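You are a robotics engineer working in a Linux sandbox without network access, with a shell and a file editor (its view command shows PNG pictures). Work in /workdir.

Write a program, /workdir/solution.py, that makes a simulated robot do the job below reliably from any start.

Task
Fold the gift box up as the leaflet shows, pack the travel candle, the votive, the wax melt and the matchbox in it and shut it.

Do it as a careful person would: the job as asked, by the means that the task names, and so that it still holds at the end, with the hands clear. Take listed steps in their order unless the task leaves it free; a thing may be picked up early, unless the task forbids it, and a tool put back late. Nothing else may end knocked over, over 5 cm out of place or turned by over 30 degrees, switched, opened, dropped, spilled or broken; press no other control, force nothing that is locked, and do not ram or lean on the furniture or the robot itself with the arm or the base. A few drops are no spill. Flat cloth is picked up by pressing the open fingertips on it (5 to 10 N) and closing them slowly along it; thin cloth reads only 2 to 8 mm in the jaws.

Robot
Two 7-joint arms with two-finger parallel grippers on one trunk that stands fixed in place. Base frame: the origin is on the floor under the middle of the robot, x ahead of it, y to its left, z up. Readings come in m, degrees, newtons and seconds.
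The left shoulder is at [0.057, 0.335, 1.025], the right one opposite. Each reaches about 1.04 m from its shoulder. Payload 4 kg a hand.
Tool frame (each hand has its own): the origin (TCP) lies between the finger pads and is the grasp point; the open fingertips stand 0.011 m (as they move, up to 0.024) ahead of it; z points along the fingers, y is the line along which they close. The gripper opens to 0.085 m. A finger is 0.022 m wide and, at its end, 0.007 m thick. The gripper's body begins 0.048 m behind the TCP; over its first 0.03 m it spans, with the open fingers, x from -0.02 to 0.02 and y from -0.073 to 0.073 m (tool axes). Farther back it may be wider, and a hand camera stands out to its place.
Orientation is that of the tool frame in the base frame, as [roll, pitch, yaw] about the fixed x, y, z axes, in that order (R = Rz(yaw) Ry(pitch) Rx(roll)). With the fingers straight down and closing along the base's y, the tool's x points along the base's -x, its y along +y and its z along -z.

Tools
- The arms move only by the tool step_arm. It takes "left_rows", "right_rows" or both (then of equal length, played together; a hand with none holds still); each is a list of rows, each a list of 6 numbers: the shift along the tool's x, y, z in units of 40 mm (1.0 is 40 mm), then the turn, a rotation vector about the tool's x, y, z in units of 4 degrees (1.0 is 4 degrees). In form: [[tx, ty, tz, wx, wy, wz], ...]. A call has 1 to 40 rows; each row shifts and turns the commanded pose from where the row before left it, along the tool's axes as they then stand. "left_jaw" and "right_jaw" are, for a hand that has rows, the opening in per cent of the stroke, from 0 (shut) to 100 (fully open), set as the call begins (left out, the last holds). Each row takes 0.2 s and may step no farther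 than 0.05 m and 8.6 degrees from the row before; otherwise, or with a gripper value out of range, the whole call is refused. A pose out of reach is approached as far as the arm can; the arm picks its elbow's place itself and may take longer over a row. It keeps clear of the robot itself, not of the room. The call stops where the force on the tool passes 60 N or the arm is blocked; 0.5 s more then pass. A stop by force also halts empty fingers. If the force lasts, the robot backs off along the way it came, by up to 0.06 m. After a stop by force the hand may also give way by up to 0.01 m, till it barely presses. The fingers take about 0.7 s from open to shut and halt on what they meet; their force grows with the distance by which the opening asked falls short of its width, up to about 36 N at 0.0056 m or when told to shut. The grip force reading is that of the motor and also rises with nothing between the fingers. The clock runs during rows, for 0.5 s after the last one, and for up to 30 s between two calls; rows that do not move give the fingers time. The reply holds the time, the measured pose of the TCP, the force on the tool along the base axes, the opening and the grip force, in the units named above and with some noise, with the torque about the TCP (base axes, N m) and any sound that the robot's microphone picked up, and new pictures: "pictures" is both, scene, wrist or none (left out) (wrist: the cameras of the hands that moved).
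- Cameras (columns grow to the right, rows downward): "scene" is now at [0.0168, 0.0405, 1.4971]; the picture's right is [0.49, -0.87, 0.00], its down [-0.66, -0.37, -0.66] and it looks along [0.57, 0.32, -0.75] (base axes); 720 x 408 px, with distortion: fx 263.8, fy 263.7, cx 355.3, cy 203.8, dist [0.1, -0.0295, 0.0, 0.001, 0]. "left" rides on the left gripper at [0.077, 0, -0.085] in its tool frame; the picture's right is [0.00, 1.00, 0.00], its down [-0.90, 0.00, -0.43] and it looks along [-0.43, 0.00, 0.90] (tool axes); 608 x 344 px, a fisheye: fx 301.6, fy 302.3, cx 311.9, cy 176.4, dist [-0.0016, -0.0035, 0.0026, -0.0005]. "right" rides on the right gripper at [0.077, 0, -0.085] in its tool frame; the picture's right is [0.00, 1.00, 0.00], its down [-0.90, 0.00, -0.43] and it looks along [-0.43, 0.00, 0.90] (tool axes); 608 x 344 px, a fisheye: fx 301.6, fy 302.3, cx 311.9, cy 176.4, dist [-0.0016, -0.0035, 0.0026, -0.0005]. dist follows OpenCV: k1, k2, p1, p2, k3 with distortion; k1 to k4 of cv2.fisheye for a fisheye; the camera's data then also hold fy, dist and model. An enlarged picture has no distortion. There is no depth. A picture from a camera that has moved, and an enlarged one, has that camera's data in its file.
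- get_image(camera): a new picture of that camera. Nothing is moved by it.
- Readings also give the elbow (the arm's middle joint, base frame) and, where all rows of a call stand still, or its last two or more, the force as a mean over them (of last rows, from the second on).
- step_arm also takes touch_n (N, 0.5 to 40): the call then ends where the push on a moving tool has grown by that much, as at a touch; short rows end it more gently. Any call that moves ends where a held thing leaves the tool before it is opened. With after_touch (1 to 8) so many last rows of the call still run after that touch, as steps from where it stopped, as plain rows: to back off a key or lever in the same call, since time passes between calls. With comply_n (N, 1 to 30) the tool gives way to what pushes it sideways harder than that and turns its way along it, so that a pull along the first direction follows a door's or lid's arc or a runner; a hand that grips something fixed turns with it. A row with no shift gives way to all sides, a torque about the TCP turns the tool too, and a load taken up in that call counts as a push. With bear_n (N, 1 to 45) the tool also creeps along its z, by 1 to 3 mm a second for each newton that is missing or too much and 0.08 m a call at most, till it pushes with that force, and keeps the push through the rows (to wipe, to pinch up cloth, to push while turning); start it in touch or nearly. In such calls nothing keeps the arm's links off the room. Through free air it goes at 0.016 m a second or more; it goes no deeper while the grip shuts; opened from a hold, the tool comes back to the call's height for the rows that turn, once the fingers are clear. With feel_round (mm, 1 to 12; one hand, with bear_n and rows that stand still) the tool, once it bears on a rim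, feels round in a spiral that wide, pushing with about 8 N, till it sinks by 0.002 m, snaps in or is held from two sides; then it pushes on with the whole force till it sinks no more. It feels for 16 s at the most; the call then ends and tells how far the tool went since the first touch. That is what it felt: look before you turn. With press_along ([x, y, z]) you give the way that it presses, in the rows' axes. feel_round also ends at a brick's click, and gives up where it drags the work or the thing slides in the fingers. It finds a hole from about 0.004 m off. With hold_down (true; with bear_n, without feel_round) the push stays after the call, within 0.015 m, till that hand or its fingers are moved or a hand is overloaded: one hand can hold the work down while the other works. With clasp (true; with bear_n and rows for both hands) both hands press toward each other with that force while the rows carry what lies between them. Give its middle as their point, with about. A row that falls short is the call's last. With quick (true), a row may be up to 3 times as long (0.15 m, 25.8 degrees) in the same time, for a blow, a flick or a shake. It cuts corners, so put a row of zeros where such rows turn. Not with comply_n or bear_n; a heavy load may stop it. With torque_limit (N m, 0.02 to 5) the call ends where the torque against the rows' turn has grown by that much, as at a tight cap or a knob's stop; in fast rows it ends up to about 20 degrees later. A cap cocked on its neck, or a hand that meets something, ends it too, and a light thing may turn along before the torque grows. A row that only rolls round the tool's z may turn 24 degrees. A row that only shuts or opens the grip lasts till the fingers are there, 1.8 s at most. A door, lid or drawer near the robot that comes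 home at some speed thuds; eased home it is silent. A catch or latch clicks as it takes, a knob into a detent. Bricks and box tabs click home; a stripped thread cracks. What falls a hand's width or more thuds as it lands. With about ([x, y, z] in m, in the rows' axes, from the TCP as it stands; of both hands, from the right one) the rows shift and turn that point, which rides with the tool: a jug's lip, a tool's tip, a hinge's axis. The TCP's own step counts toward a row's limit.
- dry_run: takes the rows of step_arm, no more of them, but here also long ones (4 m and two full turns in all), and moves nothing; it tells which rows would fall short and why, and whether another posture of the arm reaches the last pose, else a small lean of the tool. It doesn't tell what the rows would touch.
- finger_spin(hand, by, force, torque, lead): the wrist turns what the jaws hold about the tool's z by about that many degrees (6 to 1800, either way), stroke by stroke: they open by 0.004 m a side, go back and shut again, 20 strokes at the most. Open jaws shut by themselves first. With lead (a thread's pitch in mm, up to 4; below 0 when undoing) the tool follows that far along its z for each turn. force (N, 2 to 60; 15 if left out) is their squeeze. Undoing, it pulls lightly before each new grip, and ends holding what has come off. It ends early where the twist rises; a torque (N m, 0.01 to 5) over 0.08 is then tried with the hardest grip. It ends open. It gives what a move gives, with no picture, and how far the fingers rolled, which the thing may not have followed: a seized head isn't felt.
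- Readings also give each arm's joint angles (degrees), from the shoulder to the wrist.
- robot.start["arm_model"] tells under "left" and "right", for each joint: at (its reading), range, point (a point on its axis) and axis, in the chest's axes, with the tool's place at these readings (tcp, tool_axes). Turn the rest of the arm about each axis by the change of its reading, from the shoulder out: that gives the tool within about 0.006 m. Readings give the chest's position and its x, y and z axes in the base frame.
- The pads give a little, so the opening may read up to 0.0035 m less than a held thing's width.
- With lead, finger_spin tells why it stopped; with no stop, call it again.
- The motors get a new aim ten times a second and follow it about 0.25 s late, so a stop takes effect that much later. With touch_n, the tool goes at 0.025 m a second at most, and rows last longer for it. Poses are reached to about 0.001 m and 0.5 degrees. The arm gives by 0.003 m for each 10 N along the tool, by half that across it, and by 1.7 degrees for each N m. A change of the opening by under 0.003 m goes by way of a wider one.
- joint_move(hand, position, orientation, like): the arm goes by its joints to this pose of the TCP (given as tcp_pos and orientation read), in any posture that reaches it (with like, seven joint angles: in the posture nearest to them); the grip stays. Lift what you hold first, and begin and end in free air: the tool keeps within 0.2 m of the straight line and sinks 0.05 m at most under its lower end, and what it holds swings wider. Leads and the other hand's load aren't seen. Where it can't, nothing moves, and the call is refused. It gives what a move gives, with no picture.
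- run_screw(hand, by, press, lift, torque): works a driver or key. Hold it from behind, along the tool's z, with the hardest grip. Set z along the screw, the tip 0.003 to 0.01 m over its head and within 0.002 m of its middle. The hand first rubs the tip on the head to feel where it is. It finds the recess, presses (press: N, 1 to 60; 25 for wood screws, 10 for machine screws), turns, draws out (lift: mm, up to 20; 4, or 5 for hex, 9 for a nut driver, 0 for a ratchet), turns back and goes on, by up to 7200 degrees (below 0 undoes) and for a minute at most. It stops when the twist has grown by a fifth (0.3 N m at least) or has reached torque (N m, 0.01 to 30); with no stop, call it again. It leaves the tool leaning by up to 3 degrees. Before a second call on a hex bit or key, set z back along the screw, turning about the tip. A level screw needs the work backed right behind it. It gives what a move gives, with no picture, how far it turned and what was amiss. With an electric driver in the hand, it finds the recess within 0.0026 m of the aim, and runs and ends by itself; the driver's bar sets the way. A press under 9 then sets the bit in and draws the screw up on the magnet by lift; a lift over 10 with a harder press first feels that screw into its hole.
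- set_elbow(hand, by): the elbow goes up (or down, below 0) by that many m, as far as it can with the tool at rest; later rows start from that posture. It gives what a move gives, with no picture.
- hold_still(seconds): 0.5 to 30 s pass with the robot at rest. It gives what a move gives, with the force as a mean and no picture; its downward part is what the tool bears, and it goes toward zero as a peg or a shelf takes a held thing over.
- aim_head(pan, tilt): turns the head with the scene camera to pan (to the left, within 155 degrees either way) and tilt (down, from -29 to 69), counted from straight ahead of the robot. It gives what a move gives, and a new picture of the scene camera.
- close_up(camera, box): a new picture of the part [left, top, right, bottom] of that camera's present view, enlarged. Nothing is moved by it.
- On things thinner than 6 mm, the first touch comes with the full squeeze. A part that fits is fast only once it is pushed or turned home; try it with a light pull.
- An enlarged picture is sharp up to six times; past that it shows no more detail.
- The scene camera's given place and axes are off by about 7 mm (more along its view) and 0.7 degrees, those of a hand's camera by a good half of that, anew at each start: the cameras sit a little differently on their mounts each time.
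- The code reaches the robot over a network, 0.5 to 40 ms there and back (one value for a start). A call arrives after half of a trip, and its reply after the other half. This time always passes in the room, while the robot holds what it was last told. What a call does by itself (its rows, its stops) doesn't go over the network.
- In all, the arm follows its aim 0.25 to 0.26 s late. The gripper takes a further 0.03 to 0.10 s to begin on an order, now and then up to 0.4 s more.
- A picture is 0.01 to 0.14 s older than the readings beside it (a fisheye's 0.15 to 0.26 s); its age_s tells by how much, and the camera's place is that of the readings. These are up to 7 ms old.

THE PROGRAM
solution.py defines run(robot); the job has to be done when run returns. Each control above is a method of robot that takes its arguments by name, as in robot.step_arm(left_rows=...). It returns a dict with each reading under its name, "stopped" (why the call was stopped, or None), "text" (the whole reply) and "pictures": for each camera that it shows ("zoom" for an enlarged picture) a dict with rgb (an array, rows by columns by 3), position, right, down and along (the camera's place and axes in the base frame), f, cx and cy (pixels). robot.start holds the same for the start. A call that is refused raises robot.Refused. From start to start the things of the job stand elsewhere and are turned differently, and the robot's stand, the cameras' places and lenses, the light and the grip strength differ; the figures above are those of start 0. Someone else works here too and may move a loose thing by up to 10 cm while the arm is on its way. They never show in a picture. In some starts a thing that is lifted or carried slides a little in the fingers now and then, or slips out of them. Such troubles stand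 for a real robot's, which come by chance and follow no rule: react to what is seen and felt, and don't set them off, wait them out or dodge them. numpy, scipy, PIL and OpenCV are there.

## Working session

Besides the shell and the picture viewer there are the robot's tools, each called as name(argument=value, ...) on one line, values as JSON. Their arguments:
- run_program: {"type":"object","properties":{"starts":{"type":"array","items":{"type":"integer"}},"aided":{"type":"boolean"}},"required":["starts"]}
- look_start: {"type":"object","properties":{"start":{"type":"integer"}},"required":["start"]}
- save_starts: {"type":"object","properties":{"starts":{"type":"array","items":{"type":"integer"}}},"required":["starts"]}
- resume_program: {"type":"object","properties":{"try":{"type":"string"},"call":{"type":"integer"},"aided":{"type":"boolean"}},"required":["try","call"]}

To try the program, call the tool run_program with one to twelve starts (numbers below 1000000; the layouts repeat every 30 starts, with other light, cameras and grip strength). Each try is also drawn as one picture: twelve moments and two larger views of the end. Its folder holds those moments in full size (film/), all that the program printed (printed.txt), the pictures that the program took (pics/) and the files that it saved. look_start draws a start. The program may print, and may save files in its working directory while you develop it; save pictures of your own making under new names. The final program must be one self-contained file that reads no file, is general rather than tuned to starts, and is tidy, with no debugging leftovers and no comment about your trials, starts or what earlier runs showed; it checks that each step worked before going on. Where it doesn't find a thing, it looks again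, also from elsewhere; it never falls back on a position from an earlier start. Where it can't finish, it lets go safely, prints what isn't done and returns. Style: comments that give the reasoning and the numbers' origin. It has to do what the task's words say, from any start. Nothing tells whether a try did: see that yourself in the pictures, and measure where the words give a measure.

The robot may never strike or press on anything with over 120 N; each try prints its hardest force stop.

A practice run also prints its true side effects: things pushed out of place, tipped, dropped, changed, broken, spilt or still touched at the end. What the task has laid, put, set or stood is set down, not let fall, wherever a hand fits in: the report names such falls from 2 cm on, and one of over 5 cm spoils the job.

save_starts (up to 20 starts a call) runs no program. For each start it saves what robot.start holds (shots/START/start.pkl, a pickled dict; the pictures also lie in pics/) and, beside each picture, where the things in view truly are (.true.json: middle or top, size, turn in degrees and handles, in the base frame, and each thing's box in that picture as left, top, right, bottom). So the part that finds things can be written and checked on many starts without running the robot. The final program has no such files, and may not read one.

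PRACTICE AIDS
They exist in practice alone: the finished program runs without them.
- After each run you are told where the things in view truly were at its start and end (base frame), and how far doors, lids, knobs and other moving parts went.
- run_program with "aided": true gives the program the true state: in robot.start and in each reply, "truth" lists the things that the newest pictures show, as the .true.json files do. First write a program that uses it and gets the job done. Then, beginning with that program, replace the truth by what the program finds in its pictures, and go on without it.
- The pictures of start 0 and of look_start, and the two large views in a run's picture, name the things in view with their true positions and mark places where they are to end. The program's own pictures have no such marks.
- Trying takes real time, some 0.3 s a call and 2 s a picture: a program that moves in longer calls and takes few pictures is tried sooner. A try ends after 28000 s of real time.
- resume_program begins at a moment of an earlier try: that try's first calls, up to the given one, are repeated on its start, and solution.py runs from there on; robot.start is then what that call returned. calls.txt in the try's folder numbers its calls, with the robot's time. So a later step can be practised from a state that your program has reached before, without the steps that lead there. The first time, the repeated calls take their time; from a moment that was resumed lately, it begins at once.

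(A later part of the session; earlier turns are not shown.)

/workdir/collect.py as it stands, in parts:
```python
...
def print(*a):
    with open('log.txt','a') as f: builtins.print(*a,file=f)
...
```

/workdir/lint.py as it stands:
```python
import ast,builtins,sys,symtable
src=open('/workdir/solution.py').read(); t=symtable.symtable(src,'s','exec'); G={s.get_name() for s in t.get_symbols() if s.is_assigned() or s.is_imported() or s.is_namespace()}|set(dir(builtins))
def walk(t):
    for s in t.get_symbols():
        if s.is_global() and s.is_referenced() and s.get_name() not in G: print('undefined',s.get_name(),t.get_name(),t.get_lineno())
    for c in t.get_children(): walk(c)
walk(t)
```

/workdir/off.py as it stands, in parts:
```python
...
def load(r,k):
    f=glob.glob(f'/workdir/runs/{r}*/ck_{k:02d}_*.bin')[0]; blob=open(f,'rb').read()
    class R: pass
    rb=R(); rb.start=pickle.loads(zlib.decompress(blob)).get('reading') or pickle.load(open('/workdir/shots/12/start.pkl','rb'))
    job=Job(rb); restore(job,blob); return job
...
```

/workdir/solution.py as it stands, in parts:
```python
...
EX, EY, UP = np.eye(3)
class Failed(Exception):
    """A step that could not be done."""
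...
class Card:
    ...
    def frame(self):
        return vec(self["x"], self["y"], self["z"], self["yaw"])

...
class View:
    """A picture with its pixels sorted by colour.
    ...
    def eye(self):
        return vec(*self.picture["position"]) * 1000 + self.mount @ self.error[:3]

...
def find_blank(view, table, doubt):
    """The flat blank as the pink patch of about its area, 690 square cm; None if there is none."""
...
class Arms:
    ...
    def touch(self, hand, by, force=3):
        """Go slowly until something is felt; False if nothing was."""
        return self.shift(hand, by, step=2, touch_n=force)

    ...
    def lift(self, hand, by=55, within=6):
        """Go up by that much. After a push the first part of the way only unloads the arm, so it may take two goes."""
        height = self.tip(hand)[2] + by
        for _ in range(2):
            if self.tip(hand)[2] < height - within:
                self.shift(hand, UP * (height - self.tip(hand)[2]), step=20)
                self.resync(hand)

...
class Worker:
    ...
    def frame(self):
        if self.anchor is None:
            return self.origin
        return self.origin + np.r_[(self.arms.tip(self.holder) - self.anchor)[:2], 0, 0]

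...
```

```bash
cd /workdir; cp solution.py final_087.py; cat runs/087_start205/printed.txt; cat runs/087_start205/calls.txt; grep -n "felt no table" -B32 -A14 solution.py; grep -n "def touch" -A22 solution.py
```

```text
Stopped: felt no table under the blank. Not done: fold up the right side; fold up the left side; turn in the right ears; turn in the left ears; fold the front wall over and lock it; raise the back wall; lay the lid back; fold up the flap; fold up the right wing; fold up the left wing; stand the lid up again; pack the travel candle; pack the votive; pack the wax melt; pack the matchbox; shut the lid.
1 10.5 s step_arm
2 11.3 s step_arm
3 11.3 s get_image
4 12.2 s close_up
5 16.6 s step_arm
6 17.5 s step_arm
7 17.6 s get_image
8 23.6 s step_arm
9 25.2 s set_elbow
10 26.1 s step_arm
11 26.2 s get_image
12 29.6 s step_arm
13 30.6 s step_arm
14 30.6 s get_image
15 32.2 s step_arm
16 38.3 s step_arm
17 40.4 s step_arm
1655-            planner = self.planner()
1656-            for side, height in ((90, 200), (-90, 170), (0, 130)):
1657-                middle = placed(self.card.frame(), (0, 40, height))
1658-                poses = np.array([stance(middle - toward(heading) * back, heading + side, tilt, heading + 180)
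1659-                                  for back in range(30, 330, 30) for tilt in (0, 25)])
1660-                margins = [planner.sweep(hand, [pose])[0] for pose in poses]
1661-                planner.travel({hand: poses[np.argmax(np.minimum(margins, 6))]}, {hand: 0})
1662-                self.arms.grip(hand, 0, wait=1)
1663-                views.append(self.view(hand))
1664-            self.card = self.refound(views[-1:])
1665-            if not self.calibrated:
1666-                self.feel_height(hand)
1667-            planner.park(hand)
1668-            views.append(self.close_up(placed(self.card.frame(), (0, 50, 0)), 300))
1669-            self.card = self.refound(views[-1:])
1670-            # A view from before someone moved the blank would spoil the fit.
1671-            if all(np.linalg.norm((self.refound([view]).frame() - self.card.frame())[:2]) < 35 for view in views):
1672-                self.card, share, _ = fitted(self.card, views, dict(x=20, y=20, yaw=5), self.errors)
1673-                if share > 0.8:
1674-                    self.calibrated.append(hand)
1675-                    return
1676-                self.errors[hand][:] = self.errors["scene"][:] = 0
1677-        raise Failed("the pictures of the blank do not agree")
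1678-
1679-    def feel_height(self, hand):
1680-        """A touch on the blank gives the table's height."""
1681-        arms, planner = self.arms, self.planner()
1682-        spots = [spot for spot in placed(self.card.frame(), [(x, y, 30) for x in (-30, 30) for y in (-30, 20, 150)])
1683-                 if self.ground.at(self.ground.room, spot) > 15]
1684-        poses = np.array([stance(spot, camera) for spot in spots for camera in range(0, 360, 45)])
1685-        planner.travel({hand: planner.best_stance(hand, poses, arms.spheres(other(hand)))[1]})
1686-        if not arms.touch(hand, -UP * 55):
1687:            raise Failed("felt no table under the blank")
1688-        self.card = self.card.changed({"z": arms.tip(hand)[2] - THICK})
1689-        arms.lift(hand)
1690-
1691-    def refound(self, views, guess=None):
1692-        """The card, which may have been moved by a hand's width."""
1693-        guess = guess or self.card
1694-        card, share, _ = fitted(guess, views, dict(x=15, y=15, yaw=5))
1695-        if share > 0.75:
1696-            return card
1697-        for reach, step in ((120, 15), (60, 8), (24, 4)):
1698-            for name, scale in (("x", 1), ("y", 1), ("yaw", 0.4)):
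1699-                guess = scanned(guess, views, name, guess[name] + np.arange(-reach, reach + 1, step) * scale, 0)
1700-        guess, guess_share, _ = fitted(guess, views, dict(x=15, y=15, yaw=8))
1701-        return guess if guess_share > share + 0.15 else card
788:    def touch(self, hand, by, force=3):
789-        """Go slowly until something is felt; False if nothing was."""
790-        return self.shift(hand, by, step=2, touch_n=force)
791-
792-    def bear(self, hand, direction, force, by=0 * UP, **options):
793-        """Push that hard in a direction of the base frame."""
794-        along = (direction @ self.aim[hand][1]).tolist()
795-        self.shift(hand, by, bear_n=force, press_along=along, **options)
796-
797-    def press(self, hand, force, **options):
798-        """Push straight down. A loaded arm swings out from its shoulder, so the tool is sent inward too."""
799-        along = 0.34 * toward(azimuth(SHOULDER * MIRROR[hand] - self.tip(hand))) - UP
800-        self.bear(hand, along / np.linalg.norm(along), force / np.linalg.norm(along), **options)
801-
802-    def lift(self, hand, by=55, within=6):
803-        """Go up by that much. After a push the first part of the way only unloads the arm, so it may take two goes."""
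804-        height = self.tip(hand)[2] + by
805-        for _ in range(2):
806-            if self.tip(hand)[2] < height - within:
807-                self.shift(hand, UP * (height - self.tip(hand)[2]), step=20)
808-                self.resync(hand)
809-
810-    def level_elbow(self, hand, tolerance=90):
```

View /workdir/runs/087_start205/film.png

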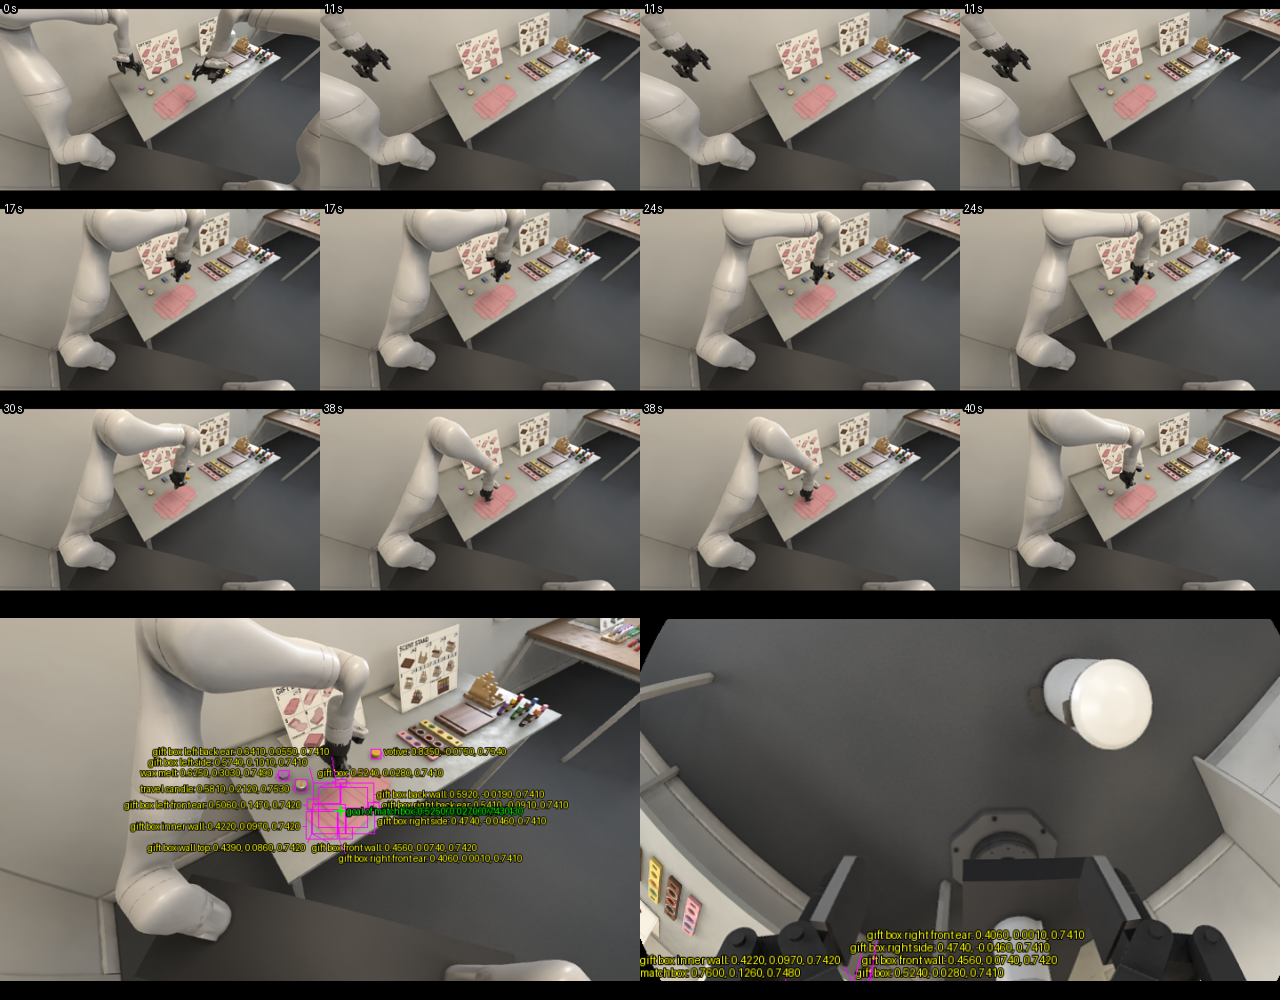

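```bash
cd /workdir; sed -n 1585,1656p solution.py; grep -n "def find_blank" -A48 solution.py | head -90; ls runs/087_start205 runs/087_start205/pics; grep -n "def shift" -A8 solution.py; grep -n "def play" -A45 solution.py
```

```text
        self.calibrated = []

    def view(self, camera, picture=None):
        if picture is None:
            picture = self.robot.get_image(camera=camera)["pictures"][camera]
        mount = np.eye(3) if camera == "scene" else self.arms.measured(camera)[1]
        blockers = [self.arms.spheres(hand) for hand in HANDS]
        return View(picture, camera, mount, self.errors[camera], np.vstack(blockers))

    def close_up(self, centre, half):
        """The scene camera's view of that many mm to either side of a point."""
        rows, columns = self.wide.labels.shape
        wide = min(self.wide.picture["f"] * half / np.linalg.norm(centre - self.wide.eye()) * 1.15, columns / 2)
        size = vec(wide, min(0.6 * wide, rows / 2))
        middle = self.wide.project(centre).clip(size, vec(columns, rows) - size)
        box = np.r_[middle - size, middle + size].round().astype(int).tolist()
        return self.view("scene", self.robot.close_up(camera="scene", box=box)["pictures"]["zoom"])

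    def planner(self, card=None, without=None):
        """A planner that avoids the fixed things, the loose ones but one, and the card if given."""
        things = [thing.points() for name, thing in {**self.things, **self.packed}.items() if name != without]
        return Planner(self.arms, self.card["z"], np.vstack([self.ground.points, *things] + ([card.points()] if card else [])))

    def survey(self):
        """Find the blank, the four things and the room that the table leaves."""
        pan, tilt = self.arms.reading["head pan, tilt"]
        table, doubt = (self.card["z"], 0.01) if self.card else (USUAL_TABLE, 20)
        planner = self.planner() if self.card else Planner(self.arms, table + TALLEST - 100, np.zeros((1, 3)))
        for parks, aside in zip(OUT_OF_SIGHT * 3, (0, 0, 35, -35, 70, -70)):
            planner.travel({hand: stance((x, y, table + TALLEST), np.sign(y) * 90) for hand, (x, y) in parks.items()})
            if aside:
                self.robot.aim_head(pan=pan + aside, tilt=min(tilt, 50))
            self.wide = self.view("scene")
            self.card = find_blank(self.wide, table, doubt)
            if self.card is None:
                continue
            self.ground = TableMap(self.wide, self.card)
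            self.things = {}
            if self.search_things(THINGS):
                self.ground.complete(self.things.values())
                return
        raise Failed("could not find the blank" if self.card is None else
                     "could not find the " + ", ".join(name for name in THINGS if name not in self.things))

    def search_things(self, names):
        """Look for things in close-ups all round the box; True if all were found."""
        middle, missing = self.card.points().mean(0) * (1, 1, 0) + UP * self.card["z"], list(names)
        for shift, half in [(0 * UP, 480)] + [(toward(angle) * 300, 330) for angle in range(0, 360, 60)]:
            view = self.close_up(middle + shift, half)
            for name in list(missing):
                thing = find_thing(view, name, self.ground, middle + shift, half + 70, 2.0)
                if thing:
                    self.things[name] = thing
                    missing.remove(name)
            if not missing:
                return True
        return False

    def notice_moved_things(self, view):
        """Someone else may move a thing by up to 100 mm."""
        for name, known in self.things.items():
            thing = find_thing(view, name, self.ground, known.foot, 130, 2.0)
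            if thing and np.linalg.norm(thing.foot - known.foot) > 20:
                self.things[name] = thing

    def calibrate(self, hand):
        """Fit a hand camera's mount, and the scene camera's, to views of the flat blank from three sides."""
        for _ in range(3):
            views = []
            heading = azimuth(self.card.frame()[:3] - SHOULDER * MIRROR[hand])
            planner = self.planner()
            for side, height in ((90, 200), (-90, 170), (0, 130)):
540:def find_blank(view, table, doubt):
541-    """The flat blank as the pink patch of about its area, 690 square cm; None if there is none."""
542-    grid = plane_grid(vec(500, 0, table + THICK), 1000, 4)
543-    patches, count = ndimage.label(ndimage.binary_opening(view.sample(view.pink.astype(np.uint8), grid), iterations=2))
544-    areas = np.bincount(patches.ravel())[1:] * 16
545-    if not count or areas.max() < 40000:
546-        return None
547-    middle = grid[patches == np.argmax(areas) + 1].mean(0)
548-    offset = Card(dict(x=0, y=0, z=0, yaw=0)).points().mean(0)[1]
549-    fits = []
550-    for half in (0, 180):  # the outline is nearly the same end for end, so both ways are fitted
551-        guesses = [Card(dict(zip("xyz", middle - toward(yaw + 90) * offset), z=table, yaw=yaw))
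552-                  for yaw in range(half, half + 180, 6)]
553-        rough = max(guesses, key=lambda card: agreement(card, [view]))
554-        fits.append(fitted(rough, [view], dict(x=30, y=30, yaw=15, z=doubt)))
555-    card, share, _ = max(fits, key=lambda fit: fit[1])
556-    return card if share > 0.7 else None
557-
558-
559-class TableMap:
560-    """Where the table is bare, and a cloud of points over whatever else stands on it and over the wall behind."""
561-
562-    SPACING = 5.0
563-    DEPTH = 650.0  # the table's, measured in pictures that show its back edge
564-
565-    def __init__(self, view, blank):
566-        self.view, self.level = view, blank["z"]
567-        self.grid = plane_grid(vec(500, -100, self.level), 900, self.SPACING)
568-        # The table is the smooth grey round the blank. Its holes are the blank and the loose things.
569-        # The edges of things are steps of over 2 per cent a pixel; only where it glares is it as rough itself.
570-        steps = np.hypot(*(cv2.Sobel(np.log(view.smooth), -1, dx, 1 - dx) for dx in (0, 1))).max(2) / 8
571-        grey = (view.labels == LABEL["grey"]) & (view.light > 0.55) & ~view.blocked
572-        self.card = self.flat(view.drawn(blank)[0])
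573-        smooth, rough = (self.grown(self.round_blank(grey & (steps < limit)), 7) for limit in (0.014, 0.04))
574-        self.frame = self.corner(rough)
575-        inside = local(self.frame, self.grid)
576-        self.top = (inside[..., 0] >= 0) & (inside[..., 0] <= self.DEPTH) & (inside[..., 1] <= 0)
577-        glare = rough & (inside[..., 0] < self.DEPTH / 3)  # farther back stand the pale leaflets
578-        self.open_ground = (smooth | glare | self.grown(self.card, 20)) & self.top
579-        self.room, self.points = None, None
580-
581-    def round_blank(self, mask):
582-        """The cells of those patches of a picture's mask that border on the blank."""
583-        patches = self.view.sample(ndimage.label(ndimage.binary_opening(mask, iterations=2))[0].astype(np.float32), self.grid).astype(int)
584-        beside = np.bincount(patches[self.grown(self.card, 40)], minlength=2)[1:]
585-        return np.isin(patches, 1 + np.flatnonzero(beside > 0.1 * beside.max()))
586-
587-    def corner(self, bare):
588-        """The frame at the table's near left corner, with x toward the wall.
runs/087_start205:
calls.txt
film
film.png
pics
printed.txt
solution.py

runs/087_start205/pics:
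000_left.json
000_left.png
000_right.json
000_right.png
000_scene.json
000_scene.png
004_scene.json
004_scene.png
005_zoom.json
005_zoom.png
009_left.json
009_left.png
014_left.json
014_left.png
018_left.json
018_left.png
782:    def shift(self, hand, by, opening=None, **options):
783-        return self.go(hand, moved(self.stance(hand, opening), by), opening, **options)
784-
785-    def grip(self, hand, opening, wait=3):
786-        self.shift(hand, 0 * UP, opening, wait=wait)
787-
788-    def touch(self, hand, by, force=3):
789-        """Go slowly until something is felt; False if nothing was."""
790-        return self.shift(hand, by, step=2, touch_n=force)
```

```bash
cd /workdir; grep -n "USUAL_TABLE\|survey()\|calibrate(" solution.py; grep -n "def prepare\|def get_ready\|def look_round" -A14 solution.py | head -40; grep -n "def go" -A34 solution.py | sed -n 1,40p; cat > /tmp/z.py <<'E'
import sys,json,numpy as np
sys.path.insert(0,'/workdir')
import solution as S
from PIL import Image
p='/workdir/runs/087_start205/pics/004_scene'
d=json.load(open(p+'.json')); d['rgb']=np.array(Image.open(p+'.png').convert('RGB'))
v=S.View(d,'scene',np.eye(3),np.zeros(6),np.array([[0,0,0,1.]]))
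c=S.find_blank(v,S.USUAL_TABLE,20); print(c.frame())
E
timeout 40 python3 /tmp/z.py
```

```text
1571:USUAL_TABLE = 740.0  # only the first guess at its height; pictures and a touch correct it
1611:        table, doubt = (self.card["z"], 0.01) if self.card else (USUAL_TABLE, 20)
1650:    def calibrate(self, hand):
2197:        scene.survey()
2198:        scene.calibrate(min(HANDS, key=lambda hand: np.linalg.norm(scene.card.frame()[:3] - SHOULDER * MIRROR[hand])))
2199:        scene.survey()
2205:        self.scene.calibrate(other(self.scene.calibrated[0]))
2202:    def prepare(self):
2203-        self.choose_side()
2204-        self.stager.stage(self.folds)
2205-        self.scene.calibrate(other(self.scene.calibrated[0]))
2206-
2207-    def choose_side(self):
2208-        """Of a left and a right fold, the one that is in better reach comes first."""
2209-        pair = self.folds[:2]
2210-        if len({fold.task.replace("left", "right") for fold in pair}) == 1:
2211-            self.folds[:2] = sorted(pair, key=lambda fold: -min(self.stager.margin(self.scene.card.frame(), fold), GOOD_MARGIN))
2212-
2213-    def pack_next(self):
2214-        if not self.scene.packed:
2215-            self.stager.stage(self.folds)
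2216-        self.handler.pack(next(name for name in SLOTS if name not in self.scene.packed))
779:    def go(self, hand, way, opening=None, **options):
780-        return self.move({hand: way}, None if opening is None else {hand: opening}, **options)
781-
782-    def shift(self, hand, by, opening=None, **options):
783-        return self.go(hand, moved(self.stance(hand, opening), by), opening, **options)
784-
785-    def grip(self, hand, opening, wait=3):
786-        self.shift(hand, 0 * UP, opening, wait=wait)
787-
788-    def touch(self, hand, by, force=3):
789-        """Go slowly until something is felt; False if nothing was."""
790-        return self.shift(hand, by, step=2, touch_n=force)
791-
792-    def bear(self, hand, direction, force, by=0 * UP, **options):
793-        """Push that hard in a direction of the base frame."""
794-        along = (direction @ self.aim[hand][1]).tolist()
795-        self.shift(hand, by, bear_n=force, press_along=along, **options)
796-
797-    def press(self, hand, force, **options):
798-        """Push straight down. A loaded arm swings out from its shoulder, so the tool is sent inward too."""
799-        along = 0.34 * toward(azimuth(SHOULDER * MIRROR[hand] - self.tip(hand))) - UP
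800-        self.bear(hand, along / np.linalg.norm(along), force / np.linalg.norm(along), **options)
801-
802-    def lift(self, hand, by=55, within=6):
803-        """Go up by that much. After a push the first part of the way only unloads the arm, so it may take two goes."""
804-        height = self.tip(hand)[2] + by
805-        for _ in range(2):
806-            if self.tip(hand)[2] < height - within:
807-                self.shift(hand, UP * (height - self.tip(hand)[2]), step=20)
808-                self.resync(hand)
809-
810-    def level_elbow(self, hand, tolerance=90):
811-        """Bring the elbow back up if it has swung away from where the plans expect it."""
812-        tcp, axes = self.measured(hand)
813-        expected = joint_angles(hand, tcp[None], axes[None])[1][0]
--
1089:    def go(self, way, opening=None, **options):
1090-        return self.arms.go(self.hand, stances_placed(self.frame(), way), opening, **options)
1091-
1092-    def release(self):
[532.12725102  20.56744564 768.10796496 235.72419557]
```

```bash
cd /workdir; python3 - <<'E'
f='src/70_sight.py'; s=open(f).read()
old='''        if not arms.touch(hand, -UP * 55):
            raise Failed("felt no table under the blank")
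'''
new='''        for _ in range(3):  # one picture gives the height only from the blank's size, to a few centimetres
            if arms.touch(hand, -UP * 55):
                break
            arms.lift(hand, 10)  # a touch is felt as a rise in force, so each go has to begin in free air
        else:
            raise Failed("felt no table under the blank")
'''
assert old in s; open(f,'w').write(s.replace(old,new))
E
./B final=1; python3 lint.py; python3 -c "import solution"; diff final_087.py solution.py
```

```text
1686c1686,1690
<         if not arms.touch(hand, -UP * 55):
---
>         for _ in range(3):  # one picture gives the height only from the blank's size, to a few centimetres
>             if arms.touch(hand, -UP * 55):
>                 break
>             arms.lift(hand, 10)  # a touch is felt as a rise in force, so each go has to begin in free air
>         else:
```

run_program(starts=[205,235])

```text
start 205: the program ran to its end; ended at 823 s after 533 calls; force stops 0; side effects: none; picture: runs/088_start205/film.png
truly, at the start (base frame, m): gift box middle [0.524, 0.028, 0.741], turned -124.0 degrees; travel candle middle [0.581, 0.212, 0.753], turned -178.0 degrees; gift box inside top [0.525, 0.027, 0.743], turned -124.0 degrees; votive middle [0.835, -0.075, 0.754], turned -161.0 degrees; wax melt middle [0.625, 0.303, 0.749], turned 128.0 degrees; matchbox middle [0.76, 0.126, 0.748], turned -130.0 degrees; gift box right back ear middle [0.541, -0.091, 0.741], turned to 0.0 degrees (shut 90.0, open 0.0); gift box right lid wing middle [0.612, -0.129, 0.741], turned to 0.0 degrees (shut 90.0, open 0.0); gift box left front ear middle [0.506, 0.147, 0.741], turned to 0.0 degrees (shut 90.0, open 0.0); gift box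 right side middle [0.474, -0.046, 0.741], turned to 0.0 degrees (shut 90.0, open 0.0); gift box back wall middle [0.591, -0.019, 0.741], turned to -0.0 degrees (shut 90.0, open 0.0); gift box lid middle [0.655, -0.062, 0.741], turned to -0.0 degrees (shut 90.0, open 0.0); gift box left side middle [0.574, 0.101, 0.741], turned to 0.0 degrees (shut 90.0, open 0.0); gift box right front ear middle [0.406, 0.0, 0.741], turned to 0.0 degrees (shut 90.0, open 0.0); gift box lid flap middle [0.714, -0.102, 0.741], turned to 0.0 degrees (shut 90.0, open 0.0); gift box inner wall middle [0.422, 0.097, 0.741], turned to 0.0 degrees (shut 90.0, open 0.0)
truly, at the end (base frame, m): gift box middle [0.492, 0.151, 0.741], turned -162.0 degrees; gift box inside top [0.492, 0.149, 0.743], turned -162.0 degrees; gift box wall top middle [0.472, 0.209, 0.777], turned to 89.7 degrees (shut 90.0, open 0.0); gift box lid middle [0.494, 0.145, 0.775], turned to 93.4 degrees (shut 90.0, open 0.0); gift box left front ear middle [0.52, 0.224, 0.759], turned to 89.4 degrees (shut 90.0, open 0.0); gift box lid flap middle [0.475, 0.201, 0.761], turned to 85.9 degrees (shut 90.0, open 0.0); gift box front wall middle [0.471, 0.212, 0.759], turned to 89.1 degrees (shut 90.0, open 0.0); gift box inner wall middle [0.473, 0.205, 0.759], turned to 89.1 degrees (shut 90.0, open 0.0); gift box left lid wing middle [0.556, 0.168, 0.763], turned to 92.0 degrees (shut 90.0, open 0.0); gift box right lid wing middle [0.43, 0.125, 0.763], turned to 91.3 degrees (shut 90.0, open 0.0); gift box left side middle [0.56, 0.173, 0.759], turned to 89.0 degrees (shut 90.0, open 0.0); gift box right side middle [0.423, 0.128, 0.759], turned to 88.9 degrees (shut 90.0, open 0.0); gift box back wall middle [0.512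, 0.089, 0.759], turned to 87.6 degrees (shut 90.0, open 0.0); gift box left back ear middle [0.56, 0.109, 0.759], turned to 90.5 degrees (shut 90.0, open 0.0)
truly, parts that move: gift box right back ear turns from 90 (shut) to 0 (open) degrees: 0 at the start, -78.9 to 172 on the way, 90.9 at the end; gift box right lid wing turns from 90 (shut) to 0 (open) degrees: 0 at the start, 0 to 172 on the way, 91.3 at the end; gift box left front ear turns from 90 (shut) to 0 (open) degrees: 0 at the start, -78.9 to 172 on the way, 89.4 at the end; gift box right side turns from 90 (shut) to 0 (open) degrees: 0 at the start, 0 to 161.6 on the way, 88.9 at the end; gift box back wall turns from 90 (shut) to 0 (open) degrees: -0 at the start, -0.2 to 90.8 on the way, 87.6 at the end; gift box lid turns from 90 (shut) to 0 (open) degrees: -0 at the start, -0.3 to 93.4 on the way, 93.4 at the end; gift box left side turns from 90 (shut) to 0 (open) degrees: 0 at the start, 0 to 161.3 on the way, 89 at the end; gift box right front ear turns from 90 (shut) to 0 (open) degrees: 0 at the start, -78.8 to 172 on the way, 89.4 at the end

start 235: the program ran to its end; ended at 797 s after 513 calls; force stops 0; side effects: none; picture: runs/088_start235/film.png
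truly, at the start (base frame, m): gift box middle [0.524, 0.028, 0.741], turned -124.0 degrees; travel candle middle [0.581, 0.212, 0.753], turned -178.0 degrees; gift box inside top [0.525, 0.027, 0.743], turned -124.0 degrees; votive middle [0.835, -0.075, 0.754], turned -161.0 degrees; wax melt middle [0.625, 0.303, 0.749], turned 128.0 degrees; matchbox middle [0.76, 0.126, 0.748], turned -130.0 degrees; gift box left front ear middle [0.506, 0.147, 0.741], turned to 0.0 degrees (shut 90.0, open 0.0); gift box right side middle [0.474, -0.046, 0.741], turned to 0.0 degrees (shut 90.0, open 0.0); gift box right back ear middle [0.541, -0.091, 0.741], turned to 0.0 degrees (shut 90.0, open 0.0); gift box left side middle [0.574, 0.101, 0.741], turned to 0.0 degrees (shut 90.0, open 0.0); gift box right front ear middle [0.406, 0.0, 0.741], turned to 0.0 degrees (shut 90.0, open 0.0); gift box right lid wing middle [0.612, -0.129, 0.741], turned to 0.0 degrees (shut 90.0, open 0.0); gift box back wall middle [0.591, -0.019, 0.741], turned to -0.0 degrees (shut 90.0, open 0.0); gift box inner wall middle [0.422, 0.097, 0.741], turned to 0.0 degrees (shut 90.0, open 0.0); gift box front wall middle [0.456, 0.074, 0.741], turned to -0.0 degrees (shut 90.0, open 0.0); gift box wall top middle [0.439, 0.085, 0.741], turned to 0.0 degrees (shut 90.0, open 0.0)
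truly, at the end (base frame, m): gift box middle [0.482, 0.152, 0.741], turned -161.0 degrees; gift box inside top [0.483, 0.15, 0.743], turned -161.0 degrees; gift box wall top middle [0.463, 0.21, 0.776], turned to 92.1 degrees (shut 90.0, open 0.0); gift box lid middle [0.484, 0.146, 0.775], turned to 93.5 degrees (shut 90.0, open 0.0); gift box left front ear middle [0.511, 0.226, 0.759], turned to 89.4 degrees (shut 90.0, open 0.0); gift box front wall middle [0.462, 0.213, 0.759], turned to 89.1 degrees (shut 90.0, open 0.0); gift box lid flap middle [0.465, 0.202, 0.76], turned to 86.0 degrees (shut 90.0, open 0.0); gift box inner wall middle [0.464, 0.206, 0.759], turned to 86.8 degrees (shut 90.0, open 0.0); gift box left lid wing middle [0.547, 0.169, 0.762], turned to 91.7 degrees (shut 90.0, open 0.0); gift box right lid wing middle [0.421, 0.127, 0.762], turned to 92.1 degrees (shut 90.0, open 0.0); gift box left side middle [0.55, 0.175, 0.759], turned to 89.2 degrees (shut 90.0, open 0.0); gift box right side middle [0.414, 0.129, 0.759], turned to 89.1 degrees (shut 90.0, open 0.0); gift box back wall middle [0.503, 0.091, 0.759], turned to 88.2 degrees (shut 90.0, open 0.0); gift box left back ear middle [0.55, 0.111, 0.759], turned to 91.5 degrees (shut 90.0, open 0.0)
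truly, parts that move: gift box left front ear turns from 90 (shut) to 0 (open) degrees: 0 at the start, -78.9 to 172 on the way, 89.4 at the end; gift box right side turns from 90 (shut) to 0 (open) degrees: 0 at the start, 0 to 161.5 on the way, 89.1 at the end; gift box right back ear turns from 90 (shut) to 0 (open) degrees: 0 at the start, -78.9 to 172.1 on the way, 90.7 at the end; gift box left side turns from 90 (shut) to 0 (open) degrees: 0 at the start, 0 to 161.4 on the way, 89.2 at the end; gift box right front ear turns from 90 (shut) to 0 (open) degrees: 0 at the start, -78.9 to 172 on the way, 89.4 at the end; gift box right lid wing turns from 90 (shut) to 0 (open) degrees: 0 at the start, 0 to 172 on the way, 92.1 at the end; gift box back wall turns from 90 (shut) to 0 (open) degrees: -0 at the start, -0.1 to 91.3 on the way, 88.2 at the end; gift box inner wall turns from 90 (shut) to 0 (open) degrees: 0 at the start, 0 to 108.7 on the way, 86.8 at the end
```

```bash
cd /workdir; cmp solution.py runs/088_start235/solution.py && echo "solution.py is the version last run"; cat runs/088_start2*/printed.txt | tail -5
```

```text
solution.py is the version last run
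```

View /workdir/runs/088_start205/film.png

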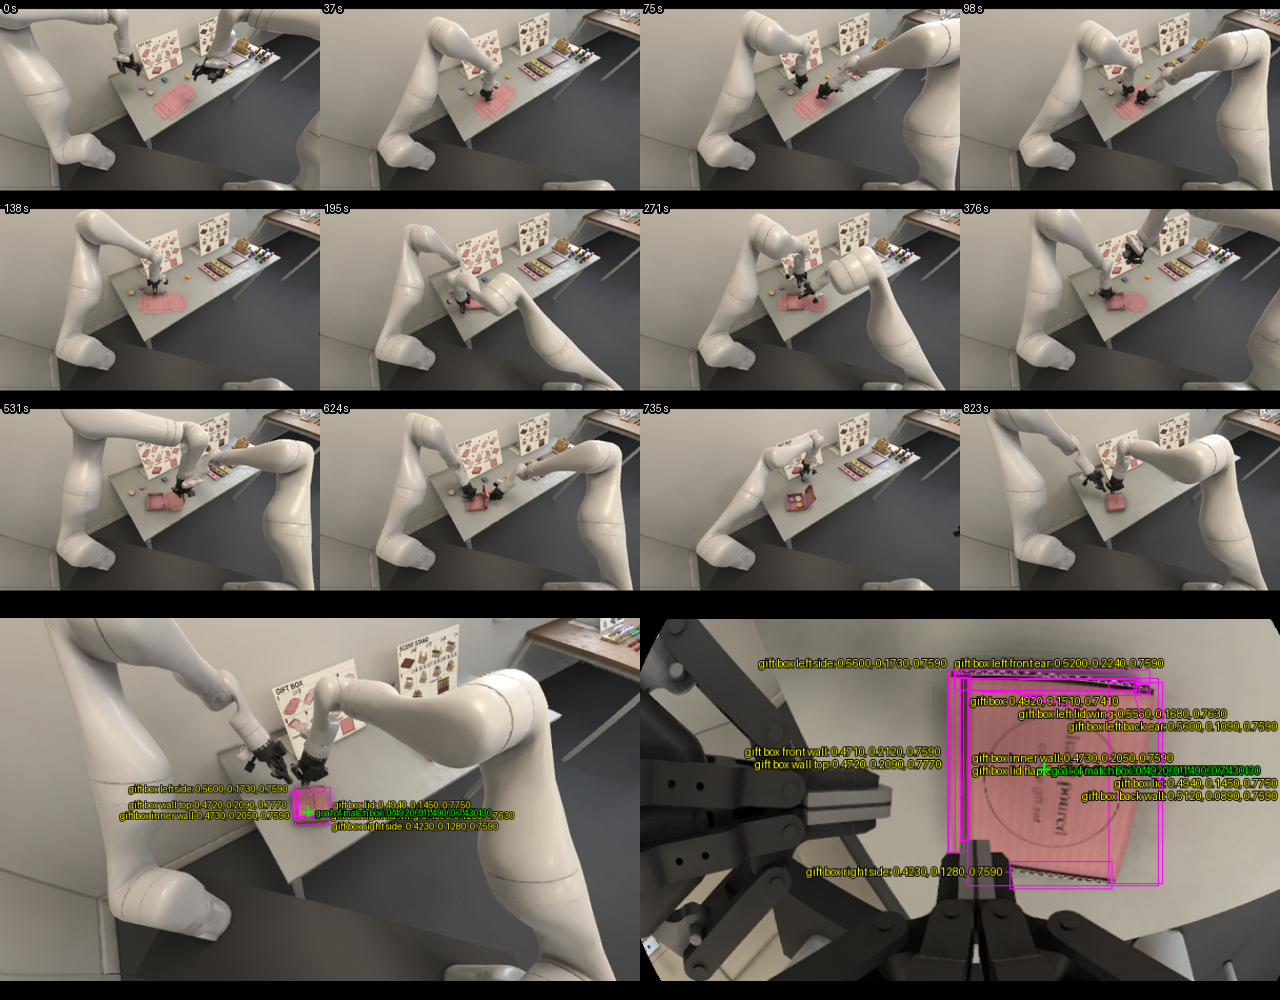

